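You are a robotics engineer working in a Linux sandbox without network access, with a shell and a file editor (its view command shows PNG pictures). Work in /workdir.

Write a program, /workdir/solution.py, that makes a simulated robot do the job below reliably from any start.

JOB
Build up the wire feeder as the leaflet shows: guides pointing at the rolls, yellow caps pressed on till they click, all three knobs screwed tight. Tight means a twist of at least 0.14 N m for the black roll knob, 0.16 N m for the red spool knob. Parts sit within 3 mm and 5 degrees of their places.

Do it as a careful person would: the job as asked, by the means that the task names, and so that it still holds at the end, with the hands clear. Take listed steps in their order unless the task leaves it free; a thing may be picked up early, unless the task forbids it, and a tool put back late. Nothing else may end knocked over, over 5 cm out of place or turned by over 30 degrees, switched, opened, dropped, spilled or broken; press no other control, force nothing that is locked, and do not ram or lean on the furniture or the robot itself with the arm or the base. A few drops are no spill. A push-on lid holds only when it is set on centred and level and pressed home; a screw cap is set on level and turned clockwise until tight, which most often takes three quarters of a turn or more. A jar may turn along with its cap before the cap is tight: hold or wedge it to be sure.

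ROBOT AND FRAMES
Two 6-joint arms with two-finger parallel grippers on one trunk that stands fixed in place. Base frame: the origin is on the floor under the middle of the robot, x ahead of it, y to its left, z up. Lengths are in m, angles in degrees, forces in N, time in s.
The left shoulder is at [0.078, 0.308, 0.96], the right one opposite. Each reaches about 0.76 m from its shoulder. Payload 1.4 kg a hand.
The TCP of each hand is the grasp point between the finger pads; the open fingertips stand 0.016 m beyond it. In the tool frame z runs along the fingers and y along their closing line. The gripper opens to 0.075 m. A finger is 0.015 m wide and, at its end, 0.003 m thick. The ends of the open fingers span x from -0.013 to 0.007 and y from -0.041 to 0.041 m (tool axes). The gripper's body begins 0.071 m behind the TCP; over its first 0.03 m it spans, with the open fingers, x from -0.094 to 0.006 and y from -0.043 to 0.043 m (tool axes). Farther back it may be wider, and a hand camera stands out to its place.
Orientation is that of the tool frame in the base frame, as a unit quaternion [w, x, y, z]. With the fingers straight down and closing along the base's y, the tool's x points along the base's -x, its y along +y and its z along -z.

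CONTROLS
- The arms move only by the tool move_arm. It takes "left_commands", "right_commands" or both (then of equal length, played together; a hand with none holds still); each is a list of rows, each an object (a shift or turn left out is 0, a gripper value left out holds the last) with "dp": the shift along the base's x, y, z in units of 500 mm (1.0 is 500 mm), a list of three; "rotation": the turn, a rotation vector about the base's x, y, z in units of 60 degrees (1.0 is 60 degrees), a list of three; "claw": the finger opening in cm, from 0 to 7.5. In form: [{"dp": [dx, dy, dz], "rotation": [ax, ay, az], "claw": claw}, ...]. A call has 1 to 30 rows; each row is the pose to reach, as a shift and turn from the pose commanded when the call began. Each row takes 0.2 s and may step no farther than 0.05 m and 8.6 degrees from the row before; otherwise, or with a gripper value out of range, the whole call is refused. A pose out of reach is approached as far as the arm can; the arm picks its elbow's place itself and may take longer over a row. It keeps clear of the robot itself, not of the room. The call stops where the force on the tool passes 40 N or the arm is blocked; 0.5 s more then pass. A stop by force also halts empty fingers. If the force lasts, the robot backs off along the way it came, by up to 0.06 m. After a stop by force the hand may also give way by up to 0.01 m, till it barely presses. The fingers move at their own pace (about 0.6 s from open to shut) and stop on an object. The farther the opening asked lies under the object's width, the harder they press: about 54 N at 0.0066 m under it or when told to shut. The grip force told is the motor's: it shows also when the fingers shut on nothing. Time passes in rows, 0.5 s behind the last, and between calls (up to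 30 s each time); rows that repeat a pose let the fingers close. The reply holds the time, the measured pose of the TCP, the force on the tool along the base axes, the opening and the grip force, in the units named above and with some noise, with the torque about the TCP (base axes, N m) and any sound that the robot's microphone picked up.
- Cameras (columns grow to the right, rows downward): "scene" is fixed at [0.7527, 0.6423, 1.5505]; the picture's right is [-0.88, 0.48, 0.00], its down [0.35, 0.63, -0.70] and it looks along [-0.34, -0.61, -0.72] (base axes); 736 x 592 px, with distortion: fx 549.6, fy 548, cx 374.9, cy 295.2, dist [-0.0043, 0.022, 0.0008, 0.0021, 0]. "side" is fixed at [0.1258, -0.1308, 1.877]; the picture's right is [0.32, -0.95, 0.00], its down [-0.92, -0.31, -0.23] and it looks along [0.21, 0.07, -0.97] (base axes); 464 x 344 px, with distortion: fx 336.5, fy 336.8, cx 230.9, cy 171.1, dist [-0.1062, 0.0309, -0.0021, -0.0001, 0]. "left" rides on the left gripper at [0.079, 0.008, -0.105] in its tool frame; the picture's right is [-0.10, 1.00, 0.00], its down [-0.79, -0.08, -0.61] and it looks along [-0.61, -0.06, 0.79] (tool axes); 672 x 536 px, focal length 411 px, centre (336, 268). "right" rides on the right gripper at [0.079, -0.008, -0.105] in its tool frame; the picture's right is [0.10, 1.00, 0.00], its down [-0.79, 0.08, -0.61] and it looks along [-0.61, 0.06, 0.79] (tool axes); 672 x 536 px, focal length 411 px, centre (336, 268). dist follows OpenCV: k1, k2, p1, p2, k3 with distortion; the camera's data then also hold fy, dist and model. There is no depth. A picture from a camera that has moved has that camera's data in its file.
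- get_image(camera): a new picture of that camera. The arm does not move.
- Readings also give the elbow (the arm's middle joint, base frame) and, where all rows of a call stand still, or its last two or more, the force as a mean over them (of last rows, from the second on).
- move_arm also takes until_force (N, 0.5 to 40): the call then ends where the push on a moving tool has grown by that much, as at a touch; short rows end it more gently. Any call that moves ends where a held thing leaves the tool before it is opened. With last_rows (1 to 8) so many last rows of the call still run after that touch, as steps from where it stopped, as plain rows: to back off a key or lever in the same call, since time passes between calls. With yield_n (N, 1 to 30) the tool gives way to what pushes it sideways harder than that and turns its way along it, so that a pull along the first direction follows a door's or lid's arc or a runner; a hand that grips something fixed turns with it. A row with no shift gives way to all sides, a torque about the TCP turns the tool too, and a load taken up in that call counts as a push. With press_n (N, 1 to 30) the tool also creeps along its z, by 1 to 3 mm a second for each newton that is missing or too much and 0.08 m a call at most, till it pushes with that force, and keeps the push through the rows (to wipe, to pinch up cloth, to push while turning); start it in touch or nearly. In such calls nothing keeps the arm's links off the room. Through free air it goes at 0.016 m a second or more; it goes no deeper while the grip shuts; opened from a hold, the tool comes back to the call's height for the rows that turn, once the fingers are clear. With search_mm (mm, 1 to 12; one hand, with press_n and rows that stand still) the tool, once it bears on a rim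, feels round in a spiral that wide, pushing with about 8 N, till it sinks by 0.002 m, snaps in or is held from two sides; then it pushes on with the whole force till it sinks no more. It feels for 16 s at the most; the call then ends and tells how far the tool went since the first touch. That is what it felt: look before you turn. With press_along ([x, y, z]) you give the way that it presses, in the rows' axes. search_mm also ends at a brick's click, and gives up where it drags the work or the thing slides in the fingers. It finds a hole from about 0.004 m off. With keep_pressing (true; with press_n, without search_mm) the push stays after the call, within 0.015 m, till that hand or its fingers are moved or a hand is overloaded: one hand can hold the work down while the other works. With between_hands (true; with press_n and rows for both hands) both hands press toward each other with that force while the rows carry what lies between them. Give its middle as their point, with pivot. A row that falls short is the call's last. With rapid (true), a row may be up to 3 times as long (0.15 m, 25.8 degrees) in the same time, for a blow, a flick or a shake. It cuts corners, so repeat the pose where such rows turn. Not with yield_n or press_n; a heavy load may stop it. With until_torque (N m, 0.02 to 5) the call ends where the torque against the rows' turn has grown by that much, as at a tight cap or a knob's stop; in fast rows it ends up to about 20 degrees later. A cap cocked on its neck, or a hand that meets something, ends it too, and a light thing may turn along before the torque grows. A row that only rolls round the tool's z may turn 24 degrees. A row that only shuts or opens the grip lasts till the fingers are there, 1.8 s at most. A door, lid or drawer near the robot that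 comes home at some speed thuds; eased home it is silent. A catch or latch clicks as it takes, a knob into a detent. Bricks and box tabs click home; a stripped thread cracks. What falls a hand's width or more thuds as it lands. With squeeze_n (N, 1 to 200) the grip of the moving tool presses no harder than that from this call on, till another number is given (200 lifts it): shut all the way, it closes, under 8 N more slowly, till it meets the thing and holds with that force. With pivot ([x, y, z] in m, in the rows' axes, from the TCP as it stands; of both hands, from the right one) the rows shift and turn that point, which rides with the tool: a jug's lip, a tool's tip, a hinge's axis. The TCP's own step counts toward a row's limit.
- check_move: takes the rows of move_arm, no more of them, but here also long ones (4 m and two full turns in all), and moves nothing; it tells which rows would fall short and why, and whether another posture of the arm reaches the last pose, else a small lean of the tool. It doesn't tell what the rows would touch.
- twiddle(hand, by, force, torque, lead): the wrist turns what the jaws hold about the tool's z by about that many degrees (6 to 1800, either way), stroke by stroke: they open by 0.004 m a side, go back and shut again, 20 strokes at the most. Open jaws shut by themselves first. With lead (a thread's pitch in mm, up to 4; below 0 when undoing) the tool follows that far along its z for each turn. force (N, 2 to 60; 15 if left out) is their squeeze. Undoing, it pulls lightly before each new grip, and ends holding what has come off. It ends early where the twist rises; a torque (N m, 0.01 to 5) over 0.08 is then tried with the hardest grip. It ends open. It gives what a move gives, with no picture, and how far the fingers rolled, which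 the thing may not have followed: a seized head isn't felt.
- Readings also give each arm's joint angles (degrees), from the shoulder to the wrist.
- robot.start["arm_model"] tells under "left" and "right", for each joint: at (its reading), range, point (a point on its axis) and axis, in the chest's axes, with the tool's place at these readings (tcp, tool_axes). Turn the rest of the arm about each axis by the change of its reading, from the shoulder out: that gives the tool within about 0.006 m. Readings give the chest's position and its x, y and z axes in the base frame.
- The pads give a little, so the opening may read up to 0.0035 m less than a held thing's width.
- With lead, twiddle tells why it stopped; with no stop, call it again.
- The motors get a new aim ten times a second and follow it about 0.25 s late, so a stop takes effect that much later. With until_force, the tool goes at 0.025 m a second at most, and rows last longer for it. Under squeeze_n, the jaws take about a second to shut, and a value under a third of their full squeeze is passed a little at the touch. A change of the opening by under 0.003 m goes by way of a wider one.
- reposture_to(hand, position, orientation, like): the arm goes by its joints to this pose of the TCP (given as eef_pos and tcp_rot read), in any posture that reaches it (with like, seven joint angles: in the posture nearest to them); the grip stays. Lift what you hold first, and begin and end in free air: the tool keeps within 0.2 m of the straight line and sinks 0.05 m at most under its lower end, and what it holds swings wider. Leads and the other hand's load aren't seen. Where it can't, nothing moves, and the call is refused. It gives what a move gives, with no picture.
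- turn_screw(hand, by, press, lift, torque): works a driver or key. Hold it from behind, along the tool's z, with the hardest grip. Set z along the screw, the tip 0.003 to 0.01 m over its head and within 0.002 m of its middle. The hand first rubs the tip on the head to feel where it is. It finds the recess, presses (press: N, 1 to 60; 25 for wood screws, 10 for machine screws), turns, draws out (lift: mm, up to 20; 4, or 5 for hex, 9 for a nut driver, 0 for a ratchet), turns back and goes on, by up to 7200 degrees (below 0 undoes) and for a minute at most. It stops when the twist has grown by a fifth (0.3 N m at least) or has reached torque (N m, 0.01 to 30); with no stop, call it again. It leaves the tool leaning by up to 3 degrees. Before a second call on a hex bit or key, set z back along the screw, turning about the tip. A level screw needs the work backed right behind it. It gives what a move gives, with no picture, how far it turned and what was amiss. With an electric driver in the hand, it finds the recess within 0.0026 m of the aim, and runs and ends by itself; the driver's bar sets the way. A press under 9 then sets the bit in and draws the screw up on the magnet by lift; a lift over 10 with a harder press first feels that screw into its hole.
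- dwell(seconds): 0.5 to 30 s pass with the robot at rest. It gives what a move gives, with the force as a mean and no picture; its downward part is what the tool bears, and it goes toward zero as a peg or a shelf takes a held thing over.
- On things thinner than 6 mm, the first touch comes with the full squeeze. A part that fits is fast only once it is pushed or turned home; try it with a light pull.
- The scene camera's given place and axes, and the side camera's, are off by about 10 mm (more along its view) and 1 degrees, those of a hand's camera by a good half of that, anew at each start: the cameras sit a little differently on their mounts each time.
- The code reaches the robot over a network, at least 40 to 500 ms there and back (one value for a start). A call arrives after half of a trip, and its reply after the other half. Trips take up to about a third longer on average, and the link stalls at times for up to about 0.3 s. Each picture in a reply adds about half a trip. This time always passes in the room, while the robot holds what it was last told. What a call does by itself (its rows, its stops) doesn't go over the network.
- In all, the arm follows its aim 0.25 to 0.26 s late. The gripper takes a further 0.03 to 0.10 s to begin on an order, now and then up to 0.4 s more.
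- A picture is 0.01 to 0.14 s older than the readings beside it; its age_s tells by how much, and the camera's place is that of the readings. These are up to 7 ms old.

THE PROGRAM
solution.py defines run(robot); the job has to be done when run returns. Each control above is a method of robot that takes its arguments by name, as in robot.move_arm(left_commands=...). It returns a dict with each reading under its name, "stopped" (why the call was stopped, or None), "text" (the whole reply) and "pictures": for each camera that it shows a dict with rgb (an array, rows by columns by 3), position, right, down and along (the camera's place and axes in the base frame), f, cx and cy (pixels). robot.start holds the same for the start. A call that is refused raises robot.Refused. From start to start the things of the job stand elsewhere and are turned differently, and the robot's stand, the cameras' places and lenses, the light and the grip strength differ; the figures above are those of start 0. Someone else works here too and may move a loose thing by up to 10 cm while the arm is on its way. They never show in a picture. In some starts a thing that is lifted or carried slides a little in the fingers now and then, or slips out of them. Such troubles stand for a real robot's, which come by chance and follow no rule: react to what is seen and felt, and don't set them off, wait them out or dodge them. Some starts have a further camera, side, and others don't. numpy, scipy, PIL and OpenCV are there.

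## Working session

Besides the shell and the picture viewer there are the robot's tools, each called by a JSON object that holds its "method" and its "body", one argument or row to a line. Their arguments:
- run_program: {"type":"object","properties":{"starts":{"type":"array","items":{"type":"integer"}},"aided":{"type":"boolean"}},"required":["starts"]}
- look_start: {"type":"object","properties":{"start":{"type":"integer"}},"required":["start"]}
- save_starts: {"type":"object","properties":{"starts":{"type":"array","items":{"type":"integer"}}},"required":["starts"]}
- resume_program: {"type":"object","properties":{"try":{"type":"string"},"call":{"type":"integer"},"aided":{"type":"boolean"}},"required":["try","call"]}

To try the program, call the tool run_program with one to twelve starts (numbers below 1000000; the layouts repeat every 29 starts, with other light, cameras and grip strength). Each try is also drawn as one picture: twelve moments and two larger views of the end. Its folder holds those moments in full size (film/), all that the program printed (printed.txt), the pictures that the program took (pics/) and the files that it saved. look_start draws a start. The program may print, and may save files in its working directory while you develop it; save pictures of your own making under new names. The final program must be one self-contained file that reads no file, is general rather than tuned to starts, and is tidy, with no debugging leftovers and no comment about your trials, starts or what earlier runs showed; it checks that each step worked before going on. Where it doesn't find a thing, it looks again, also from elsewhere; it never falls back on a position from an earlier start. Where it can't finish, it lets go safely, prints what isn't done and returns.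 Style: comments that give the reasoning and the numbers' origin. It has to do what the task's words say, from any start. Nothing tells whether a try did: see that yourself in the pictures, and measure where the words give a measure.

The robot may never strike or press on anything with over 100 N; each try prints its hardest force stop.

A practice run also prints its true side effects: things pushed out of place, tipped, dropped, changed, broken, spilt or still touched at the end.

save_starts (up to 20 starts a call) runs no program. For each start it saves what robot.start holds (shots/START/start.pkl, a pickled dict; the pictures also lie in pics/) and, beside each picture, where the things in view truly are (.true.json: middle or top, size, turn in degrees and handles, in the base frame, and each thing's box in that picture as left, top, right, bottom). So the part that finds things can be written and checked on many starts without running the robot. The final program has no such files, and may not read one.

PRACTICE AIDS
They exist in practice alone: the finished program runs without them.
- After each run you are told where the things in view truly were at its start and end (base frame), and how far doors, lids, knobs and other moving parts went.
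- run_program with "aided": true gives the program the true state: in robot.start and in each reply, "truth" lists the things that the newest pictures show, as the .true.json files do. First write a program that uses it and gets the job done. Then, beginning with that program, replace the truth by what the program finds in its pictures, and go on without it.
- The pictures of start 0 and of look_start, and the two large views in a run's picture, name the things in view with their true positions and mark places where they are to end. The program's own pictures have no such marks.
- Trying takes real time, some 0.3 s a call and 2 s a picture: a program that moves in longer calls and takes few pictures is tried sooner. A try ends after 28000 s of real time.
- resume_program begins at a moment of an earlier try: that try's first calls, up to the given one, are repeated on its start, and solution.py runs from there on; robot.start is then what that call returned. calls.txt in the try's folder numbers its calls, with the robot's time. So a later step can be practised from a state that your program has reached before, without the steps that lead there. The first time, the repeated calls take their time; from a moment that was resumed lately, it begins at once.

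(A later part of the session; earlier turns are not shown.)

```bash
cd /workdir; ls; ls src dev runs; wc -l src/*; cat src/p7_job.py
```

```text
dev
pics
runs
shots
solution.py
src
start0
v
dev:
D.pkl
LF.pkl
PL.pkl
X0.pkl
ba0.pkl
ba0.py
ba1.pkl
ba1.py
ba2.pkl
ba2.py
bias.py
build.py
calls.py
dims.py
dist.py
e1.py
e2.py
e3.py
e4.py
e5.py
e6.py
e7.py
e_common.py
ed.py
edge0.py
fing.py
fing2.py
fr.py
fr2.py
fr3.py
fs.pkl
fs.py
g1.pkl
g1.py
g2.py
g3.py
g4.py
geo.py
harness.py
k2.pkl
kfit.py
kfit2.py
kfit3.py
kin0.py
logs.py
lu.py
mont.py
o1.txt
o2.txt
op.py
parts0.py
parts1.pkl
parts1.py
pics.py
pk.py
plantest.py
plates.pkl
plot.py
rl.py
sol.py
src_v1
src_v2
src_v3
sync.py
t.py
t2.py
t3.py
tp.py
tq.py
truth.py
views.py
views15.pkl

runs:
003_start1
004_start0
005_start0
005_start29
006_start0
007_start58
008_start58
009_start58
010_start58
011_start0
012_start0
013_start0
013_start1
013_start12
013_start4
014_start0
014_start29
014_start58
014_start87
015_start1
015_start11
015_start6
015_start9
016_start14
016_start17
016_start22
016_start9
017_start10
017_start11
017_start14
017_start15
017_start17
017_start2
017_start20
017_start22
017_start27
017_start4
017_start6
017_start9
018_start0
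018_start10
018_start11
018_start9
019_start10
019_start11
019_start13
019_start15
019_start17
019_start2
019_start20
019_start22
019_start23
019_start27
019_start4
019_start7
020_start0
020_start10
021_start1
021_start10
021_start13
021_start2
021_start20
021_start23
021_start27
021_start28
021_start3
021_start4
021_start5
021_start8

src:
p1_geometry.py
p2_shapes.py
p3_models.py
p4_vision.py
p5_arm.py
p6_plan.py
p7_job.py
   153 src/p1_geometry.py
   107 src/p2_shapes.py
   160 src/p3_models.py
   307 src/p4_vision.py
   348 src/p5_arm.py
   266 src/p6_plan.py
   692 src/p7_job.py
  2033 total


# -------------------------------------------------------------------------- job

TURNING_GAP = 13 * MM       # how much wider than a knob the fingers open to go back round it
TURNING_STEP = 7            # degrees a row
THREAD_TURNS = 6            # 7.5 mm of M8 thread on the studs, 9 mm of M10 on the spindle
STIFF = 0.19                # N m as read: a knob that runs free shows up to 0.14, one at its end 0.2 or more
TIGHT = 0.55                # N m as read: the job's 0.14 or 0.16, plus up to 0.3 of joint friction, plus margin


class Job:
    def __init__(self, robot):
        self.robot, self.calibration = robot, Calibration()
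        self.arms = [Arm(robot, side, self.calibration) for side in SIDES]
        self.workers = []       # the arms that could be calibrated
        self.bench = Bench(self.calibration)
        self.random = self.bench.random
        self.last_seen = None       # where the part that is being fitted was last known to be

    # ---- moving

    def travel(self, arm, goal, claw=None):
        """Takes the arm to a posture by a clear way, with the other arm out of it."""
        for other in self.arms:
            if other is not arm and goal is not arm.parked:
                self.park(other)
        # Fast moves stray from their path, so they begin and end well above anything near.
        points, end = moving_points(arm, max(arm.opening, claw or 0)), arm.tool_at(goal)
        rise, drop = (self.bench.headroom(points, T) for T in (arm.tool, end))
        if rise:
            arm.go(shift(z=rise) @ arm.tool, 10 * MM)
        for _ in range(2):
            arm.restate(arm.command)
            self.check_grip(arm)
            arrived = arm.hurry(self.bench.route(arm, arm.towards(shift(z=drop) @ end) if drop else goal, points), claw)
            self.check_grip(arm)
            if arrived:
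                break
        else:
            raise Setback("the arm was stopped on its way")
        arm.restate(arm.command)
        if drop:
            arm.go(end, 8 * MM, dwell=2)

    def park(self, arm):
        if np.abs(arm.q - arm.parked).max() > 5 * DEG:
            self.travel(arm, arm.parked, OPEN)

    @staticmethod
    def settle(arm, T, tolerance, any_height=False):
        """Trims the hand onto T, and tells how far off it stays."""
        for tries in range(4):
            aim = arm.tool_at(arm.towards(shift(z=arm.tool[2, 3] - T[2, 3]) @ T)) if any_height else T
            off, turned = norm(untwist(inv(aim) @ arm.tool).reshape(2, 3))
            trace("settle", untwist(inv(aim) @ arm.tool) * U, any_height)
            if tries == 3 or (off < tolerance and turned < 3 * DEG):
                return off
            if off < 7 * MM and turned < 3 * DEG:
                arm.nudge(aim)
            else:
                arm.go(aim)

    def reach_down(self, arm, T):
        """Lowers the open fingers round a part."""
        self.settle(arm, T, 2.5 * MM, any_height=True)
        above = arm.tool
        arm.go(T)
        if self.settle(arm, T, 2.5 * MM) > 6 * MM:
            arm.go(above)
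            raise Setback("the fingers do not get round the part")

    # ---- looking

    @staticmethod
    def sweep(arm, turn=0.0):
        """Postures, high and close to the shoulder, from which the camera covers the table ahead."""
        under, near, far = (20, 10, -5, 0, 0), (0, 5, -10, 0, 0), (15, -5, -32, 0, 0)
        stops = (35, near), (-35, near), (-50, far), (-20, far), (10, far), (40, far), (25, under), (-35, under)
        return [np.r_[np.clip(swing + turn * arm.outwards, -50, 100) * arm.outwards, rest] * DEG for swing, rest in stops]

    def find_feeder(self):
        """Finds the plate and the leaflet roughly, from the fixed cameras or else from the hands'."""
        def pictures():
            for camera in sorted(set(self.robot.start["pictures"]) - set(SIDES)):
                yield Picture(self.robot.get_image(camera=camera)["pictures"][camera])
            for arm in self.arms:
                for q in self.sweep(arm):
                    self.travel(arm, q)
                    yield arm.look()

        found = False
        for pic in pictures():
            fit = find_plate(pic, 0.78)     # a workbench's usual height, plus the plate
            if fit is None or fit.score < 0.6:
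                continue
            T, found = pic.T @ fit.view, True
            self.calibration.x[:4] = *T[:3, 3], yaw_of(T)
            self.calibration.unpack()
            pic.T = self.bench.plate @ inv(fit.view)
            leaflet = find_leaflet(pic, self.bench.plate)
            trace("plate", fit.score, T[:3, 3], "leaflet", leaflet.score, leaflet.count)
            if leaflet.score > 0.8 and leaflet.count > 80:
                self.bench.leaflet = inv(fit.view) @ leaflet.view
                break
        return found

    def calibrate(self, arm):
        """Looks at the plate from six postures that differ as much as the arm allows."""
        plate = self.bench.plate
        target, postures = apply(plate, (0.02, 0, 0)), []
        for distances in ((0.26, 0.34), (0.42, 0.5)):
            if len(postures) < 12:
                postures += [q for q, T in arm.viewpoints(target, distances)
                             if T[2, 3] > target[2] + 0.11 and apply(inv(plate), T[:3, 3])[1] < 0]
        chosen = [arm.q]
        for _ in range(min(6, len(postures))):
            chosen.append(max(postures, key=lambda q: norm((np.array(chosen) - q) * (1, 1, 1, 1, 1, 0.6)).min()))
        views = []
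        for q in sorted(chosen[1:], key=lambda q: q[5]):
            self.travel(arm, q)
            pic = arm.look()
            if arm.sight_plate(pic):
                views.append((pic, inv(self.bench.plate) @ pic.T))
        for pic, camera in views:
            pic.T = self.bench.plate @ camera
            self.take_stock(pic)
        trace("calibrated", arm.side, len(views), self.calibration.x[:4] * U[:4])
        return len(views) >= 3

    def take_stock(self, pic, lost=None, expected=None):
        """Brings the list of loose parts up to date. A `lost` kind is also sought tipped over."""
        bench = self.bench
        plate, *others = [(shape, inv(pic.T) @ T) for shape, T in bench.fixed()]
        hand = pic.in_front[:1]

        def on_table(place):
            return min(norm((place - base)[:2]) for base in BASE.values()) < 0.85 and not bench.over_plate(place)

        pic.in_front = hand + others + [plate]
        seen = spot_parts(pic, KINDS, bench.table, on_table)
        if lost:
            seen += spot_parts(pic, [lost], bench.table, on_table, tipped=True)
        if expected:
            pic.in_front = hand
            tracked = sight(pic, expected.kind, [expected.T], 8 * MM, GREY if bench.over_plate(expected.middle) else TABLE)
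            if not any(part.score > 0.5 and upright(part.T) and norm(part.middle - tracked.middle) < 0.01 for part in seen):
                trace("tracked", tracked.score)
                seen.append(tracked)
            pic.in_front = hand + others + [plate]
        hidden = pic.silhouette(pic.in_front)

        def gone(part):
            outline = pic.silhouette([(part.kind.shape, inv(pic.T) @ part.T)]) > hidden
            return outline.sum() > 150 and (pic.colours[outline] == TABLE).mean() > 0.9

        bench.loose = [part for part in bench.loose if not gone(part)]
        for part in sorted((part for part in seen if part.score > 0.5), key=likelihood):
            # Two parts can't share a place: the nearer, or else the clearer, view of it counts. Upright is likelier.
            same = [old for old in bench.loose if norm(old.middle - part.middle) < max(old.kind.radius, part.kind.radius) + 5 * MM]
            if all(part.range < max(old.range + 0.03, 0.25) for old in same):
                bench.loose = [old for old in bench.loose if old not in same] + [part]
                trace("seen", part)
            if part.score > 0.7 and any(old.kind is part.kind and old not in seen for old in same):
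                bench.table_top.append(part.T[:3, 3])
        return [part for part in seen if part in bench.loose]

    def survey(self, arm):
        """Pictures of the arm's side of the table, which lies square to the plate; no two surveys are alike."""
        for q in self.sweep(arm, wrap(yaw_of(self.bench.plate) + np.pi / 2) / DEG + self.random.uniform(-8, 8)):
            self.travel(arm, q, OPEN)
            yield arm, arm.look()

    def views_of(self, target, count, arms=None):
        """Pictures of a place, from close by and steeply above as far as can be, each from another side."""
        def cost(arm, q, eye, hindrances):
            return (norm(eye - target) + norm((eye - target)[:2]) / 2 + 0.2 * hindrances + 0.05 * norm(q - arm.q)
                    + sum(max(0, 0.15 - norm(eye - other)) for other in used) + 0.05 * self.random.random())

        views, used = [], []
        for arm in arms or self.workers:
            for q, T in arm.viewpoints(target, (0.22, 0.3, 0.4)):
                if self.bench.hand_room(arm, T, OPEN) > 0.029:
                    eye = (T @ arm.mount)[:3, 3]
                    views.append((arm, q, eye, self.bench.in_the_way(eye, target)))
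        for _ in range(count if views else 0):
            arm, q, eye, _ = min(views, key=lambda view: cost(*view))
            used.append(eye)
            self.travel(arm, q, OPEN)
            yield arm, arm.look()

    def on_seat(self, arm, pic, seat):
        """The part that this picture shows on its seat or stuck above it, if any."""
        kind = seat.kind
        self.align(arm, pic)
        pic.in_front[1:] = [(shape, inv(pic.T) @ T) for shape, T in self.bench.fixed(seat)[1:]]
        home = inv(pic.T) @ self.bench.seated(seat)
        poses = [shift(z=z * MM) @ spin(turn * DEG) for z in np.arange(0, seat.mouth - seat.foot + 2, 2.5)
                 for turn in range(0, kind.period, min(seat.any_turn, 180))]
        if kind in GUIDES:      # one that is knocked wedges in its socket at 13 degrees
            poses += [pose(rz(a) @ rx(13 * DEG) @ rz(-a), (0, 0, 5 * MM)) @ shift(z=-3 * MM) for a in np.arange(4) * np.pi / 2]
        fit = max((Fit(pic, kind.shape, home @ T, spread(0.4, 2, 0.7, 5)) for T in poses), key=lambda fit: fit.score)
        inside = pic.silhouette([(kind.shape, fit.view)]) > pic.silhouette(pic.in_front[:1])
        score = fit.score * min(1, (pic.colours[inside] == kind.colour).sum() / (0.6 * inside.sum() + 1))
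        trace("on seat", kind.name, score, fit.count, untwist(inv(home) @ fit.view) * U)
        # The edges of an empty seat alone can score a little over a half.
        return Sighting(score, kind, pic.T @ fit.view, norm(fit.view[:3, 3])) if score > 0.57 else None

    def is_placed(self, part, seat):
        """Whether a part sits as the job asks. A knob need only stand on its thread; a cap must have clicked."""
        if part is None or seat.kind in KNOBS:
            return part is not None
        miss = inv(self.bench.seated(seat)) @ part.T
        turned = seat.any_turn >= 180 and abs(wrap(yaw_of(miss), seat.any_turn * DEG)) > 10 * DEG
        return miss[2, 3] < 2.5 * MM and tilt_of(miss) < 5 * DEG and not turned and (seat.kind is not CAP or self.clicked())

    def clicked(self):
        return any("snap" in sound or "click" in sound for arm in self.arms for sound in arm.sounds)

    def search(self, seat):
        """Looks for a part that has gone astray. True if it turns out to be in its place."""
        bench, kind = self.bench, seat.kind
        place = apply(bench.seated(seat), kind.middle)
        for arm, pic in self.views_of(place, 3 if norm((place - self.last_seen)[:2]) < 0.02 else 0):
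            part = self.on_seat(arm, pic, seat)
            if self.is_placed(part, seat):
                bench.loose = [other for other in bench.loose if norm((other.middle - place)[:2]) > 0.01]
                return True
            self.take_stock(pic, kind)
            if part:
                bench.loose = [other for other in bench.loose if norm(other.middle - part.middle) > 0.02] + [part]
        views = itertools.chain(self.views_of(np.r_[self.last_seen[:2], bench.table + 0.02], 2), *map(self.survey, self.workers))
        while bench.short_of(kind) and (view := next(views, None)):
            self.take_stock(view[1], kind)
        # These views also show what the plate hides from the surveys.
        views = itertools.chain(*(self.views_of(apply(bench.plate, (x, 0.04, 0)), 2) for x in (-0.1, 0.1)))
        while bench.short_of(kind) and (view := next(views, None)):
            self.align(*view)
            self.take_stock(view[1], kind)
            if bench.short_of(kind):
                bench.loose += self.fallen_on_plate(view[1], kind)
        return False

    def fallen_on_plate(self, pic, kind):
        """Seeks a part on the plate. A grey one doesn't stand out there, so its edges are tried all over."""
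        bench, parts = self.bench, []
        places = apply(bench.plate, np.array(list(itertools.product(range(-150, 151, 30), range(-60, 61, 30), [0]))) * MM)
        for tipped in (False, True):
            if kind.colour == GREY:
                parts += [sight(pic, kind, resting(kind, place, tipped), 17 * MM, GREY) for place in places
                          if pic.inside(pic.pixels(apply(inv(pic.T), place)))]
< truncated lines 423-558 >
..._down(self, arm, goal):
        self.travel(arm, arm.towards(shift(z=15 * MM) @ goal @ inv(arm.held)))
        arm.go(shift(z=-4 * MM) @ goal @ inv(arm.held), 3 * MM)
        kind = arm.load
        self.let_go(arm)
        self.bench.loose.append(Sighting(0.5, kind, goal, 1.0))
        self.look_closely(arm, self.bench.loose[-1])

    def rake(self, move):
        """Hooks the shut fingertips over an edge of the part and draws it nearer."""
        arm, way = move.arm, (move.goal - move.part.T)[:3, 3]
        self.travel(arm, arm.towards(shift(z=25 * MM) @ move.hold), 0)
        part = self.look_closely(arm, move.part)
        if part is None:
            return
        T = shift(*(part.middle - move.part.middle)) @ move.hold
        self.settle(arm, arm.tool_at(arm.towards(shift(z=14 * MM) @ T)), 3 * MM)
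        arm.go(T, 4 * MM)
        trace("hooked", (arm.tool - T)[:3, 3] / MM)
        # The first 15 mm take up the slack and the arm's give. 4 N keep the fingertips from riding over the edge.
        pull = way + 15 * MM * unit(way)
        arm.follow([arm.towards(shift(*pull * share) @ T) for share in eased(norm(pull) / (6 * MM))], force=4)
        trace("raked", (arm.tool - T)[:3, 3] / MM, pull / MM)
        arm.send([arm.joints])
        arm.go(shift(*(-10 * MM * unit(way))[:2], T[2, 3] + 30 * MM - arm.tool[2, 3]) @ arm.tool)
        self.bench.forget(part)
        self.take_stock(arm.look())

    # ---- fitting

    def line_up(self, arm, seat, goal):
        """Brings the part over its seat and pecks till it drops into the mouth."""
        def peck(aim, stray=(0, 0)):
            heading = yaw_of(arm.part if seat.any_turn < 90 else goal)
            arm.peck(pose(rz(heading), aim + (*stray, 0)))
            self.check_grip(arm)
            trace("peck", arm, shift(*aim) @ spin(heading), np.array(stray) / MM)

        def depth(aim):
            miss = aim - arm.part[:3, 3]
            return miss[2] if norm(miss[:2]) < 4.5 * MM else 0

        mouth = goal[:3, 3] + (0, 0, (seat.mouth - seat.foot) * MM)
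        for attempt in range(3):
            self.hover(arm, seat, goal)
            peck(mouth)
            if depth(mouth) > 3.5 * MM:
                return
            # The camera judges distance worst. With the part resting on the rim beside the mouth,
            # its height is known, and that fixes its place along the line of sight.
            first, sightline = arm.joints, unit((arm.part - arm.tool @ arm.mount)[:3, 3])
            ahead = unit(sightline[:2])
            aside = np.array([-ahead[1], ahead[0]])
            for _ in range(3):
                peck(mouth, 3.2 * MM * aside)
                if (arm.part[:2, 3] - mouth[:2]) @ aside > 2.3 * MM:
                    break
            self.check_load(arm)
            rim, tried = arm.part[2, 3] - mouth[2], (arm.tool_at(first) @ arm.held)[:3, 3]
            aim = mouth + np.r_[sightline[:2] * rim * sightline[2] / (sightline[2] ** 2 + 0.1), rim]
            if aim[2] - tried[2] > 2.5 * MM:        # so the first peck was in the mouth after all
                aim[:2] = tried[:2]
            trace("rim", rim / MM, (aim - mouth) / MM)
            for n in range(7):
                # The chamfers catch from about 1 mm off. After each miss the aim strays a little more.
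                peck(aim, self.random.normal(0, n * (0.2 + 0.1 * attempt) * MM, 2) @ (ahead, 0.6 * aside))
                if 0.8 * MM < depth(aim) < 2.3 * MM:
                    arm.press(3, 1.3 * DEG)
                    trace("shake", arm, shift(*aim) @ spin(yaw_of(arm.part)))
                if depth(aim) > 2.3 * MM:
                    return
        raise Setback("the part does not find its seat")

    def hover(self, arm, seat, goal):
        """Holds the part upright just over the mouth, as checked by the hand's camera."""
        over = shift(z=(seat.top - seat.foot + 10) * MM) @ goal
        if norm((arm.part - over)[:2, 3]) > 15 * MM:
            self.travel(arm, arm.towards(over @ inv(arm.held)))
        else:
            arm.go(over @ inv(arm.held), dwell=2)
        for _ in range(3):
            self.check_grip(arm)
            self.check_load(arm)
            miss = untwist(inv(over) @ arm.part)
            trace("over", arm, over)
            if norm(miss[:2]) < 3.5 * MM and norm(miss[3:5]) < 1.3 * DEG:
                break
            if arm.nearest(goal @ inv(arm.held))[1] < -2 * MM:
                raise Setback("the part has shifted too far in the fingers")
            arm.go(over @ inv(arm.held), dwell=2)
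        if seat.top > seat.mouth:
            arm.go(shift(z=(seat.mouth - seat.foot + 5) * MM) @ goal @ inv(arm.held), 3 * MM)

    def slide_home(self, arm, seat, goal):
        """Lowers a part that is in its mouth, and works it down where it sticks."""
        for n in range(8):
            if n % 2:
                arm.press(3, (1.2 + 0.15 * n) * DEG, (2 + 0.5 * n) * DEG)
            else:
                heading = yaw_of(arm.part if seat.any_turn < 90 else goal)
                arm.go(pose(rz(heading), goal[:3, 3] - (0, 0, 2 * MM)) @ inv(arm.held), 3 * MM, until_force=14)
            self.check_grip(arm)
            if n == 3:
                self.check_load(arm)
            trace("slide", arm, goal)
            if arm.part[2, 3] - goal[2, 3] < (1.5 + 0.5 * min(n, 3)) * MM:
                return
        raise Setback("the part sticks on its way down")

    def press_cap(self, arm, goal):
        for force in (8, 13, 18, 22):
            arm.press(force)
            trace("cap", arm, goal, force)
            if self.clicked():
                return
        raise Setback("the cap does not click")

    def start_thread(self, arm, goal):
        """Gives a knob its first part of a turn, so that it stays on when let go."""
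        arm.press(5)
        trace("pressed", arm, goal)
        axis, T = shift(*arm.part[:3, 3]), arm.tool
        path = (arm.solve(axis @ spin(-a * DEG) @ inv(axis) @ T) for a in range(5, 61, 5))
        clear = itertools.takewhile(lambda q: q is not None and self.bench.hand_room(arm, arm.tool_at(q), arm.opening + 0.01) > 0, path)
        arm.follow([arm.joints, *clear], force=2)
        trace("first turn", arm, goal)

    def turning_plan(self, seat):
        """The arm and the run of holds, in clockwise order, that turn a knob farthest in one stroke."""
        bench, best = self.bench, (-np.inf, None, None)
        # With less than 20 mm of reach to spare the wrist falls behind its command, so that is a last resort.
        for arm, pitch, (slack, cost) in itertools.product(self.workers, range(10, 56, 5), ((22 * MM, 0), (7 * MM, 20))):
            # A grip 10 mm above the seat suits the knob all the way down its 8 to 9 mm of thread.
            place = shift(*bench.seated(seat)[:3, 3])
            circle = [Hold(arm.bearing(place[:3, 3]) / DEG + turn, pitch, seat.kind.holds[0][1], 10)
                      for turn in range(98, -99, -TURNING_STEP)]
            for fine, run in itertools.groupby(circle, lambda hold: (
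                    arm.solve(place @ hold.T, slack, 5 * DEG) is not None
                    and bench.hand_room(arm, place @ hold.T, hold.width + TURNING_GAP) > 4 * MM)):
                run = list(run)
                if fine and len(run) > 3:
                    best = max(best, (len(run) - pitch / 4 - cost, arm, run), key=lambda plan: plan[0])
        if best[1] is None:
            raise Setback("no arm can turn the knob")
        return best[1:]

    def screw_down(self, seat):
        """Turns a knob clockwise, stroke by stroke, till it is tight."""
        arm, run = self.turning_plan(seat)
        trace("turning", arm.side, len(run), run[0].pitch)
        place, opening = shift(*self.bench.seated(seat)[:3, 3]), run[0].width + TURNING_GAP
        knob = Sighting(1, seat.kind, self.bench.seated(seat, seat.mouth), 0)
        self.bench.loose.append(knob)
        try:
            self.travel(arm, arm.towards(shift(z=36 * MM) @ place @ run[0].T), opening)
        finally:
            self.bench.forget(knob)
        self.align(arm, arm.look())
        self.reach_down(arm, place @ run[0].T)
        path, turned, stiff = [arm.towards(place @ hold.T) for hold in run], 0.0, False
        while not (stiff and self.tighten(arm, place, run[0])):
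            # With 30 N the pads slip at 0.3 to 0.7 N m, which spares the thread at its end.
            arm.shut(30)
            if turned > 1.6 * THREAD_TURNS:
                raise Setback("the knob does not get tight")
            self.check_width(arm, run[0])
            # Slipping pads walk off the knob within a third of a turn, so the twist is read more often than that.
            stiff = any(not arm.follow(paced(path[n:n + 8]), force=2 if turned < 0.5 else 0) or arm.torque > STIFF
                        for n in range(0, len(path) - 1, 7))
            steps = int(np.argmin(norm(path - arm.joints)))
            turned += max(steps, 3) * TURNING_STEP / 360
            trace("turned", seat, turned, stiff, arm.torque, arm.opening / MM, apply(inv(place) @ arm.tool, (0, 0, 9 * MM)) / MM)
            self.check_width(arm, run[0])
            arm.open(opening)
            arm.follow(paced([arm.joints, *path[steps::-1]]))
            arm.restate(arm.command)
            if self.settle(arm, place @ run[0].T, 4 * MM) > 8 * MM:
                raise Setback("the fingers do not get round the part")
        self.let_go(arm)
        knob = self.on_seat(arm, arm.look(), seat)
        if knob and knob.T[2, 3] > place[2, 3] + 4 * MM:
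            raise Setback("the knob jams before it is down")

    def tighten(self, arm, place, hold):
        """Twists on with the full grip. True if the knob stands up to it."""
        arm.shut()
        self.check_width(arm, hold)
        T = arm.tool
        for lead in np.arange(3, 11) * DEG:
            arm.follow([arm.towards(place @ spin(-lead) @ inv(place) @ T)], dwell=1)
            gave = wrap(yaw_of(T) - yaw_of(arm.tool))
            trace("tighten", lead / DEG, gave / DEG, arm.torque)
            if gave > lead - DEG or gave > 5 * DEG:
                return False
            if arm.torque > TIGHT:
                return True
        return False

    def carry_out(self, move, seat):
        """Makes one move. True if the part is then seen in its place."""
        arm = move.arm
        trace("move", seat.kind.name, arm.side, move.cost, "HAN"[move.way], getattr(move.hold, "pitch", ""), getattr(move.hold, "width", 0) / MM, move.part.middle / MM, move.goal[:3, 3] / MM)
        if move.way == NEARER:
            self.rake(move)
            return False
        if not self.pick(arm, move.part, move.hold):
            return False
        if move.way == ASIDE:
            self.set_down(arm, move.goal)
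            return False
        self.line_up(arm, seat, move.goal)
        if seat.kind in KNOBS:
            self.start_thread(arm, move.goal)
        elif seat.kind is CAP:
            self.press_cap(arm, move.goal)
        else:
            self.slide_home(arm, seat, move.goal)
        self.let_go(arm)
        return self.is_placed(self.on_seat(arm, arm.look(), seat), seat) or self.search(seat)

    def back_off(self, arm, ways_home):
        """After a setback: puts what the hand still holds back on the table, and else just lets go."""
        if arm.load:
            with contextlib.suppress(Setback):
                self.check_grip(arm)
                self.lift(arm)
                hold = min(holds(arm.load), key=lambda hold: norm((hold.T @ arm.held - np.eye(4)).ravel()))
                take = Move(0, ASIDE, arm, Sighting(1, arm.load, arm.part, 0), hold, None)
                for move in sorted(self.bench.ways_aside([take], ways_home), key=lambda move: move.cost)[:1]:
                    return self.set_down(arm, move.goal)
        if arm.claw == 0:
            self.let_go(arm)

    def fit(self, seat):
        """Gets one part onto its seat, however many moves that takes. False if it can't."""
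        ways_home = self.bench.ways_home(self.workers, seat)
        self.last_seen, placed, lost, setbacks = apply(self.bench.plate, (0, -0.1, 0)), False, False, 0
        for arm in self.arms:
            arm.sounds.clear()
        for moves in range(24 if ways_home else 0):
            for arm in self.arms:
                arm.correction = np.eye(4)
            try:
                if lost:
                    placed, lost = self.search(seat), False
                if not placed:
                    move = self.bench.plan(self.workers, seat.kind, ways_home, max(setbacks, moves - 3) / 2)
                    if move is None:
                        raise Setback("the part is not found within reach")
                    self.last_seen = move.part.middle
                    placed = self.carry_out(move, seat)
                if placed:
                    if seat.kind in KNOBS:
                        self.screw_down(seat)
                    trace("done", seat)
                    return True
            except Setback as setback:
                print(f"{seat.kind.name}: {setback}")
                for arm in self.workers:
                    self.back_off(arm, ways_home)
                lost, setbacks = True, setbacks + 1
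                if setbacks > 7:
                    break
        return False

    def get_ready(self):
        """Finds the feeder, calibrates the arms on it and takes stock of the parts."""
        for arm in self.arms:
            arm.find_mount(Picture(self.robot.start["pictures"][arm.side]))
            arm.restate(arm.q)
            self.park(arm)
        if not self.find_feeder():
            raise Setback("the feeder's plate is not found")
        for arm in self.arms:
            if self.calibrate(arm):
                self.workers.append(arm)
                for _, pic in self.survey(arm):
                    self.take_stock(pic)
        trace("stock", self.bench)

    def build(self):
        """Takes the steps in their order. Each builds on those before it, so the first that fails ends the job."""
        bench = self.bench
        for _ in range(len(SEATS) + 4):
            if not bench.missing or not self.fit(seat := bench.missing[0]):
                return
            bench.fitted.append(seat)
            if seat.kind in (ROLL, KNOB, CAP, STAR_KNOB) and all(other.kind is not seat.kind for other in bench.missing):
                with contextlib.suppress(Setback):
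                    self.inspect_guides()

    def work(self):
        try:
            self.get_ready()
            self.build()
        except Setback as setback:
            print(setback)
        for arm in self.arms:
            with contextlib.suppress(Setback):
                self.park(arm)
        missing = [seat.kind.name for seat in self.bench.missing]
        print("Not done: " + ", ".join(missing) if missing else "The wire feeder is built up.")


def run(robot):
    Job(robot).work()
```

```bash
cd /workdir; sed -n 255,400p src/p7_job.py
```

```text
        trace("on plate", [(round(part.score, 2), (part.middle / MM).round(), round(tilt_of(part.T) / DEG)) for part in parts])
        return sorted(parts, key=likelihood)[-1:]

    def inspect_guides(self):
        """The guides stand loose in their sockets: one that is seen knocked askew has to be fitted again."""
        bench, doubtful = self.bench, []
        for arm, pic in self.views_of(apply(bench.seated(SEATS[1]), MIDDLE.middle), 1):
            doubtful = [seat for seat in bench.fitted
                        if seat.kind in GUIDES and not self.is_placed(self.on_seat(arm, pic, seat), seat)]
        for seat in doubtful:
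            bench.fitted.remove(seat)
            bench.loose = [part for part in bench.loose if part.kind is not seat.kind]
            self.last_seen = bench.seated(seat)[:3, 3]
            try:
                self.search(seat)
            finally:
                if not any(part.kind is seat.kind for part in bench.loose):
                    bench.fitted.append(seat)

    def check_load(self, arm):
        """Measures how the part sits in the hand and, where the plate shows, where the hand is."""
        pic, kind = arm.look(), arm.load
        guess = inv(arm.mount) @ arm.held
        fit = match_part(pic, kind, [guess], 2 * MM, spread(1.5, 1.5, 0.7, 2))
        if fit.score < 0.6:
            # It may have slid or swivelled between the pads.
            swivels = [shift(z=9 * MM) @ pose(ry(a * DEG)) @ shift(z=-9 * MM) for a in range(-30, 31, 6)]
            wider = match_part(pic, kind, [inv(arm.mount) @ S @ arm.held for S in swivels], 10 * MM, spread(5, 5, 4, 4))
            if wider.score > fit.score + 0.12:      # the best of many guesses scores a little more by chance
                fit = wider
        trace("held", fit.score, untwist(inv(guess) @ fit.view) * U)
        if fit.score < 0.45:
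            raise Setback("the part is not seen in the hand")
        arm.held = arm.mount @ fit.view
        self.align(arm, pic)

    def align(self, arm, pic):
        """Corrects the hand's pose by the plate as this picture shows it."""
        things = self.bench.fixed()[1:] + ([(arm.load.shape, arm.part)] if arm.load else [])
        pic.in_front[1:] = [(shape, inv(pic.T) @ T) for shape, T in things]
        fit = Fit(pic, PLATE, inv(pic.T) @ self.bench.plate, spread(1.5, 1.5, 0.2, 0.2), (5, 3, 1.5, 0.8))
        trace("align", fit.score, fit.count, (self.bench.plate @ inv(fit.view) @ inv(arm.mount) - arm.tool)[:3, 3] / MM)
        if fit.score > 0.6 and fit.count > 60:
            arm.correction = self.bench.plate @ inv(pic.T @ fit.view) @ arm.correction
            pic.T = self.bench.plate @ inv(fit.view)

    # ---- handling

    def widest_opening(self, arm, T, width, but=None):
        """The opening that leaves the fingers most room on both of their sides."""
        gaps = [gap for gap in np.arange(8, 2, -1) * MM if width + 2 * gap <= OPEN + MM]
        return width + 2 * max(gaps, key=lambda gap: min(gap, self.bench.hand_room(arm, T, width + 2 * gap, but) + MM))

    def look_closely(self, arm, part):
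        """The part as seen from the hand just above it; None if it is gone or lies otherwise.

        Where it can't be made out from there, the hand looks from elsewhere and comes back.
        """
        kind, posture, claw = part.kind, arm.joints, arm.claw
        astray = not upright(part.T) or part.T[2, 3] > self.bench.table + 0.02
        for n, (_, pic) in enumerate(itertools.chain([(arm, arm.look())], self.views_of(part.middle, 2, [arm]))):
            for new in self.take_stock(pic, kind if astray or n else None, part):
                if new.kind is kind and norm(new.middle - part.middle) < 15 * MM:
                    turn = yaw_of(inv(part.T) @ new.T)
                    new.T = new.T @ spin(wrap(turn, kind.period * DEG) - turn)
                    trace("close", n, new.score, untwist(inv(part.T) @ new.T) * U)
                    if norm(untwist(inv(part.T) @ new.T)[3:]) > 15 * DEG:
                        return None
                    if n:
                        self.travel(arm, posture, claw)
                    return new
            if part not in self.bench.loose:
                break
        self.bench.forget(part)
        return None

    def pick(self, arm, part, hold):
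        """Takes a part up. False if a look from close by calls for another plan."""
        kind, T = part.kind, part.T @ hold.T
        rise = apply(part.T, kind.shape.corners)[:, 2].max() + 16 * MM - apply(T, FINGERTIP)[2]
        self.travel(arm, arm.towards(shift(z=rise) @ T), self.widest_opening(arm, T, hold.width, part))
        part = self.look_closely(arm, part)
        if part is None:
            return False
        T = part.T @ hold.T
        if arm.solve(T, 0) is None or self.bench.hand_room(arm, T, arm.opening, part) < 0:
            return False
        self.reach_down(arm, T)
        arm.shut()
        trace("shut", arm.opening / MM, hold.width / MM, untwist(inv(T) @ arm.tool) * U)
        self.bench.forget(part)
        self.check_width(arm, hold)
        # The jaws centre the part and square it to themselves.
        x, _, z, _, swivel, _ = untwist(inv(arm.tool) @ T)
        arm.load, arm.held, arm.width = kind, twist([x, 0, z, 0, swivel, 0]) @ inv(hold.T), arm.opening
        self.lift(arm)
        return True

    def lift(self, arm):
        """Draws the held part straight up off the table, or off any pin that it may be on."""
        def caught(rise):
            return PLATE.distance(apply(inv(self.bench.plate) @ shift(z=rise) @ arm.part, foot)).min() < 8 * MM

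        foot = np.array([(0, 0, 0)] + [(x, 0, 0) for x in (-0.02, 0.02) if arm.load is LEVER])
        T = shift(z=next(rise for rise in itertools.count(20 * MM, 5 * MM) if not caught(rise))) @ arm.tool
        for more in (0, 10 * MM, 20 * MM):      # the stretched arm sags under the spool
            arm.go(shift(z=more) @ T)
            self.check_grip(arm)
            if arm.tool[2, 3] > T[2, 3] - 12 * MM:
                return
        raise Setback("the part does not come up")

    @staticmethod
    def check_width(arm, hold):
        # The pads give, so the opening reads up to 3.5 mm under the part's width.
        if not -5.5 * MM < arm.opening - hold.width < 2.5 * MM:
            raise Setback("the fingers did not close on the part")

    @staticmethod
    def check_grip(arm):
        if arm.load and arm.opening < arm.width - 5 * MM:
            raise Setback("the part has left the fingers")

    def let_go(self, arm):
        """Opens the fingers and draws them up clear of the part."""
        rise = arm.load.height if arm.load else 0.025
        if arm.load:
            self.last_seen, arm.load = arm.part[:3, 3], None
        arm.send([arm.joints])      # without its leads the arm doesn't spring aside when it is freed
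        arm.open(self.widest_opening(arm, arm.tool, min(arm.opening + MM, 65 * MM)))
        arm.go(shift(z=rise + 5 * MM) @ arm.tool, dwell=2)

    def set_down(self, arm, goal):
        self.travel(arm, arm.towards(shift(z=15 * MM) @ goal @ inv(arm.held)))
        arm.go(shift(z=-4 * MM) @ goal @ inv(arm.held), 3 * MM)
        kind = arm.load
        self.let_go(arm)
        self.bench.loose.append(Sighting(0.5, kind, goal, 1.0))
        self.look_closely(arm, self.bench.loose[-1])

    def rake(self, move):
        """Hooks the shut fingertips over an edge of the part and draws it nearer."""
        arm, way = move.arm, (move.goal - move.part.T)[:3, 3]
        self.travel(arm, arm.towards(shift(z=25 * MM) @ move.hold), 0)
        part = self.look_closely(arm, move.part)
        if part is None:
```

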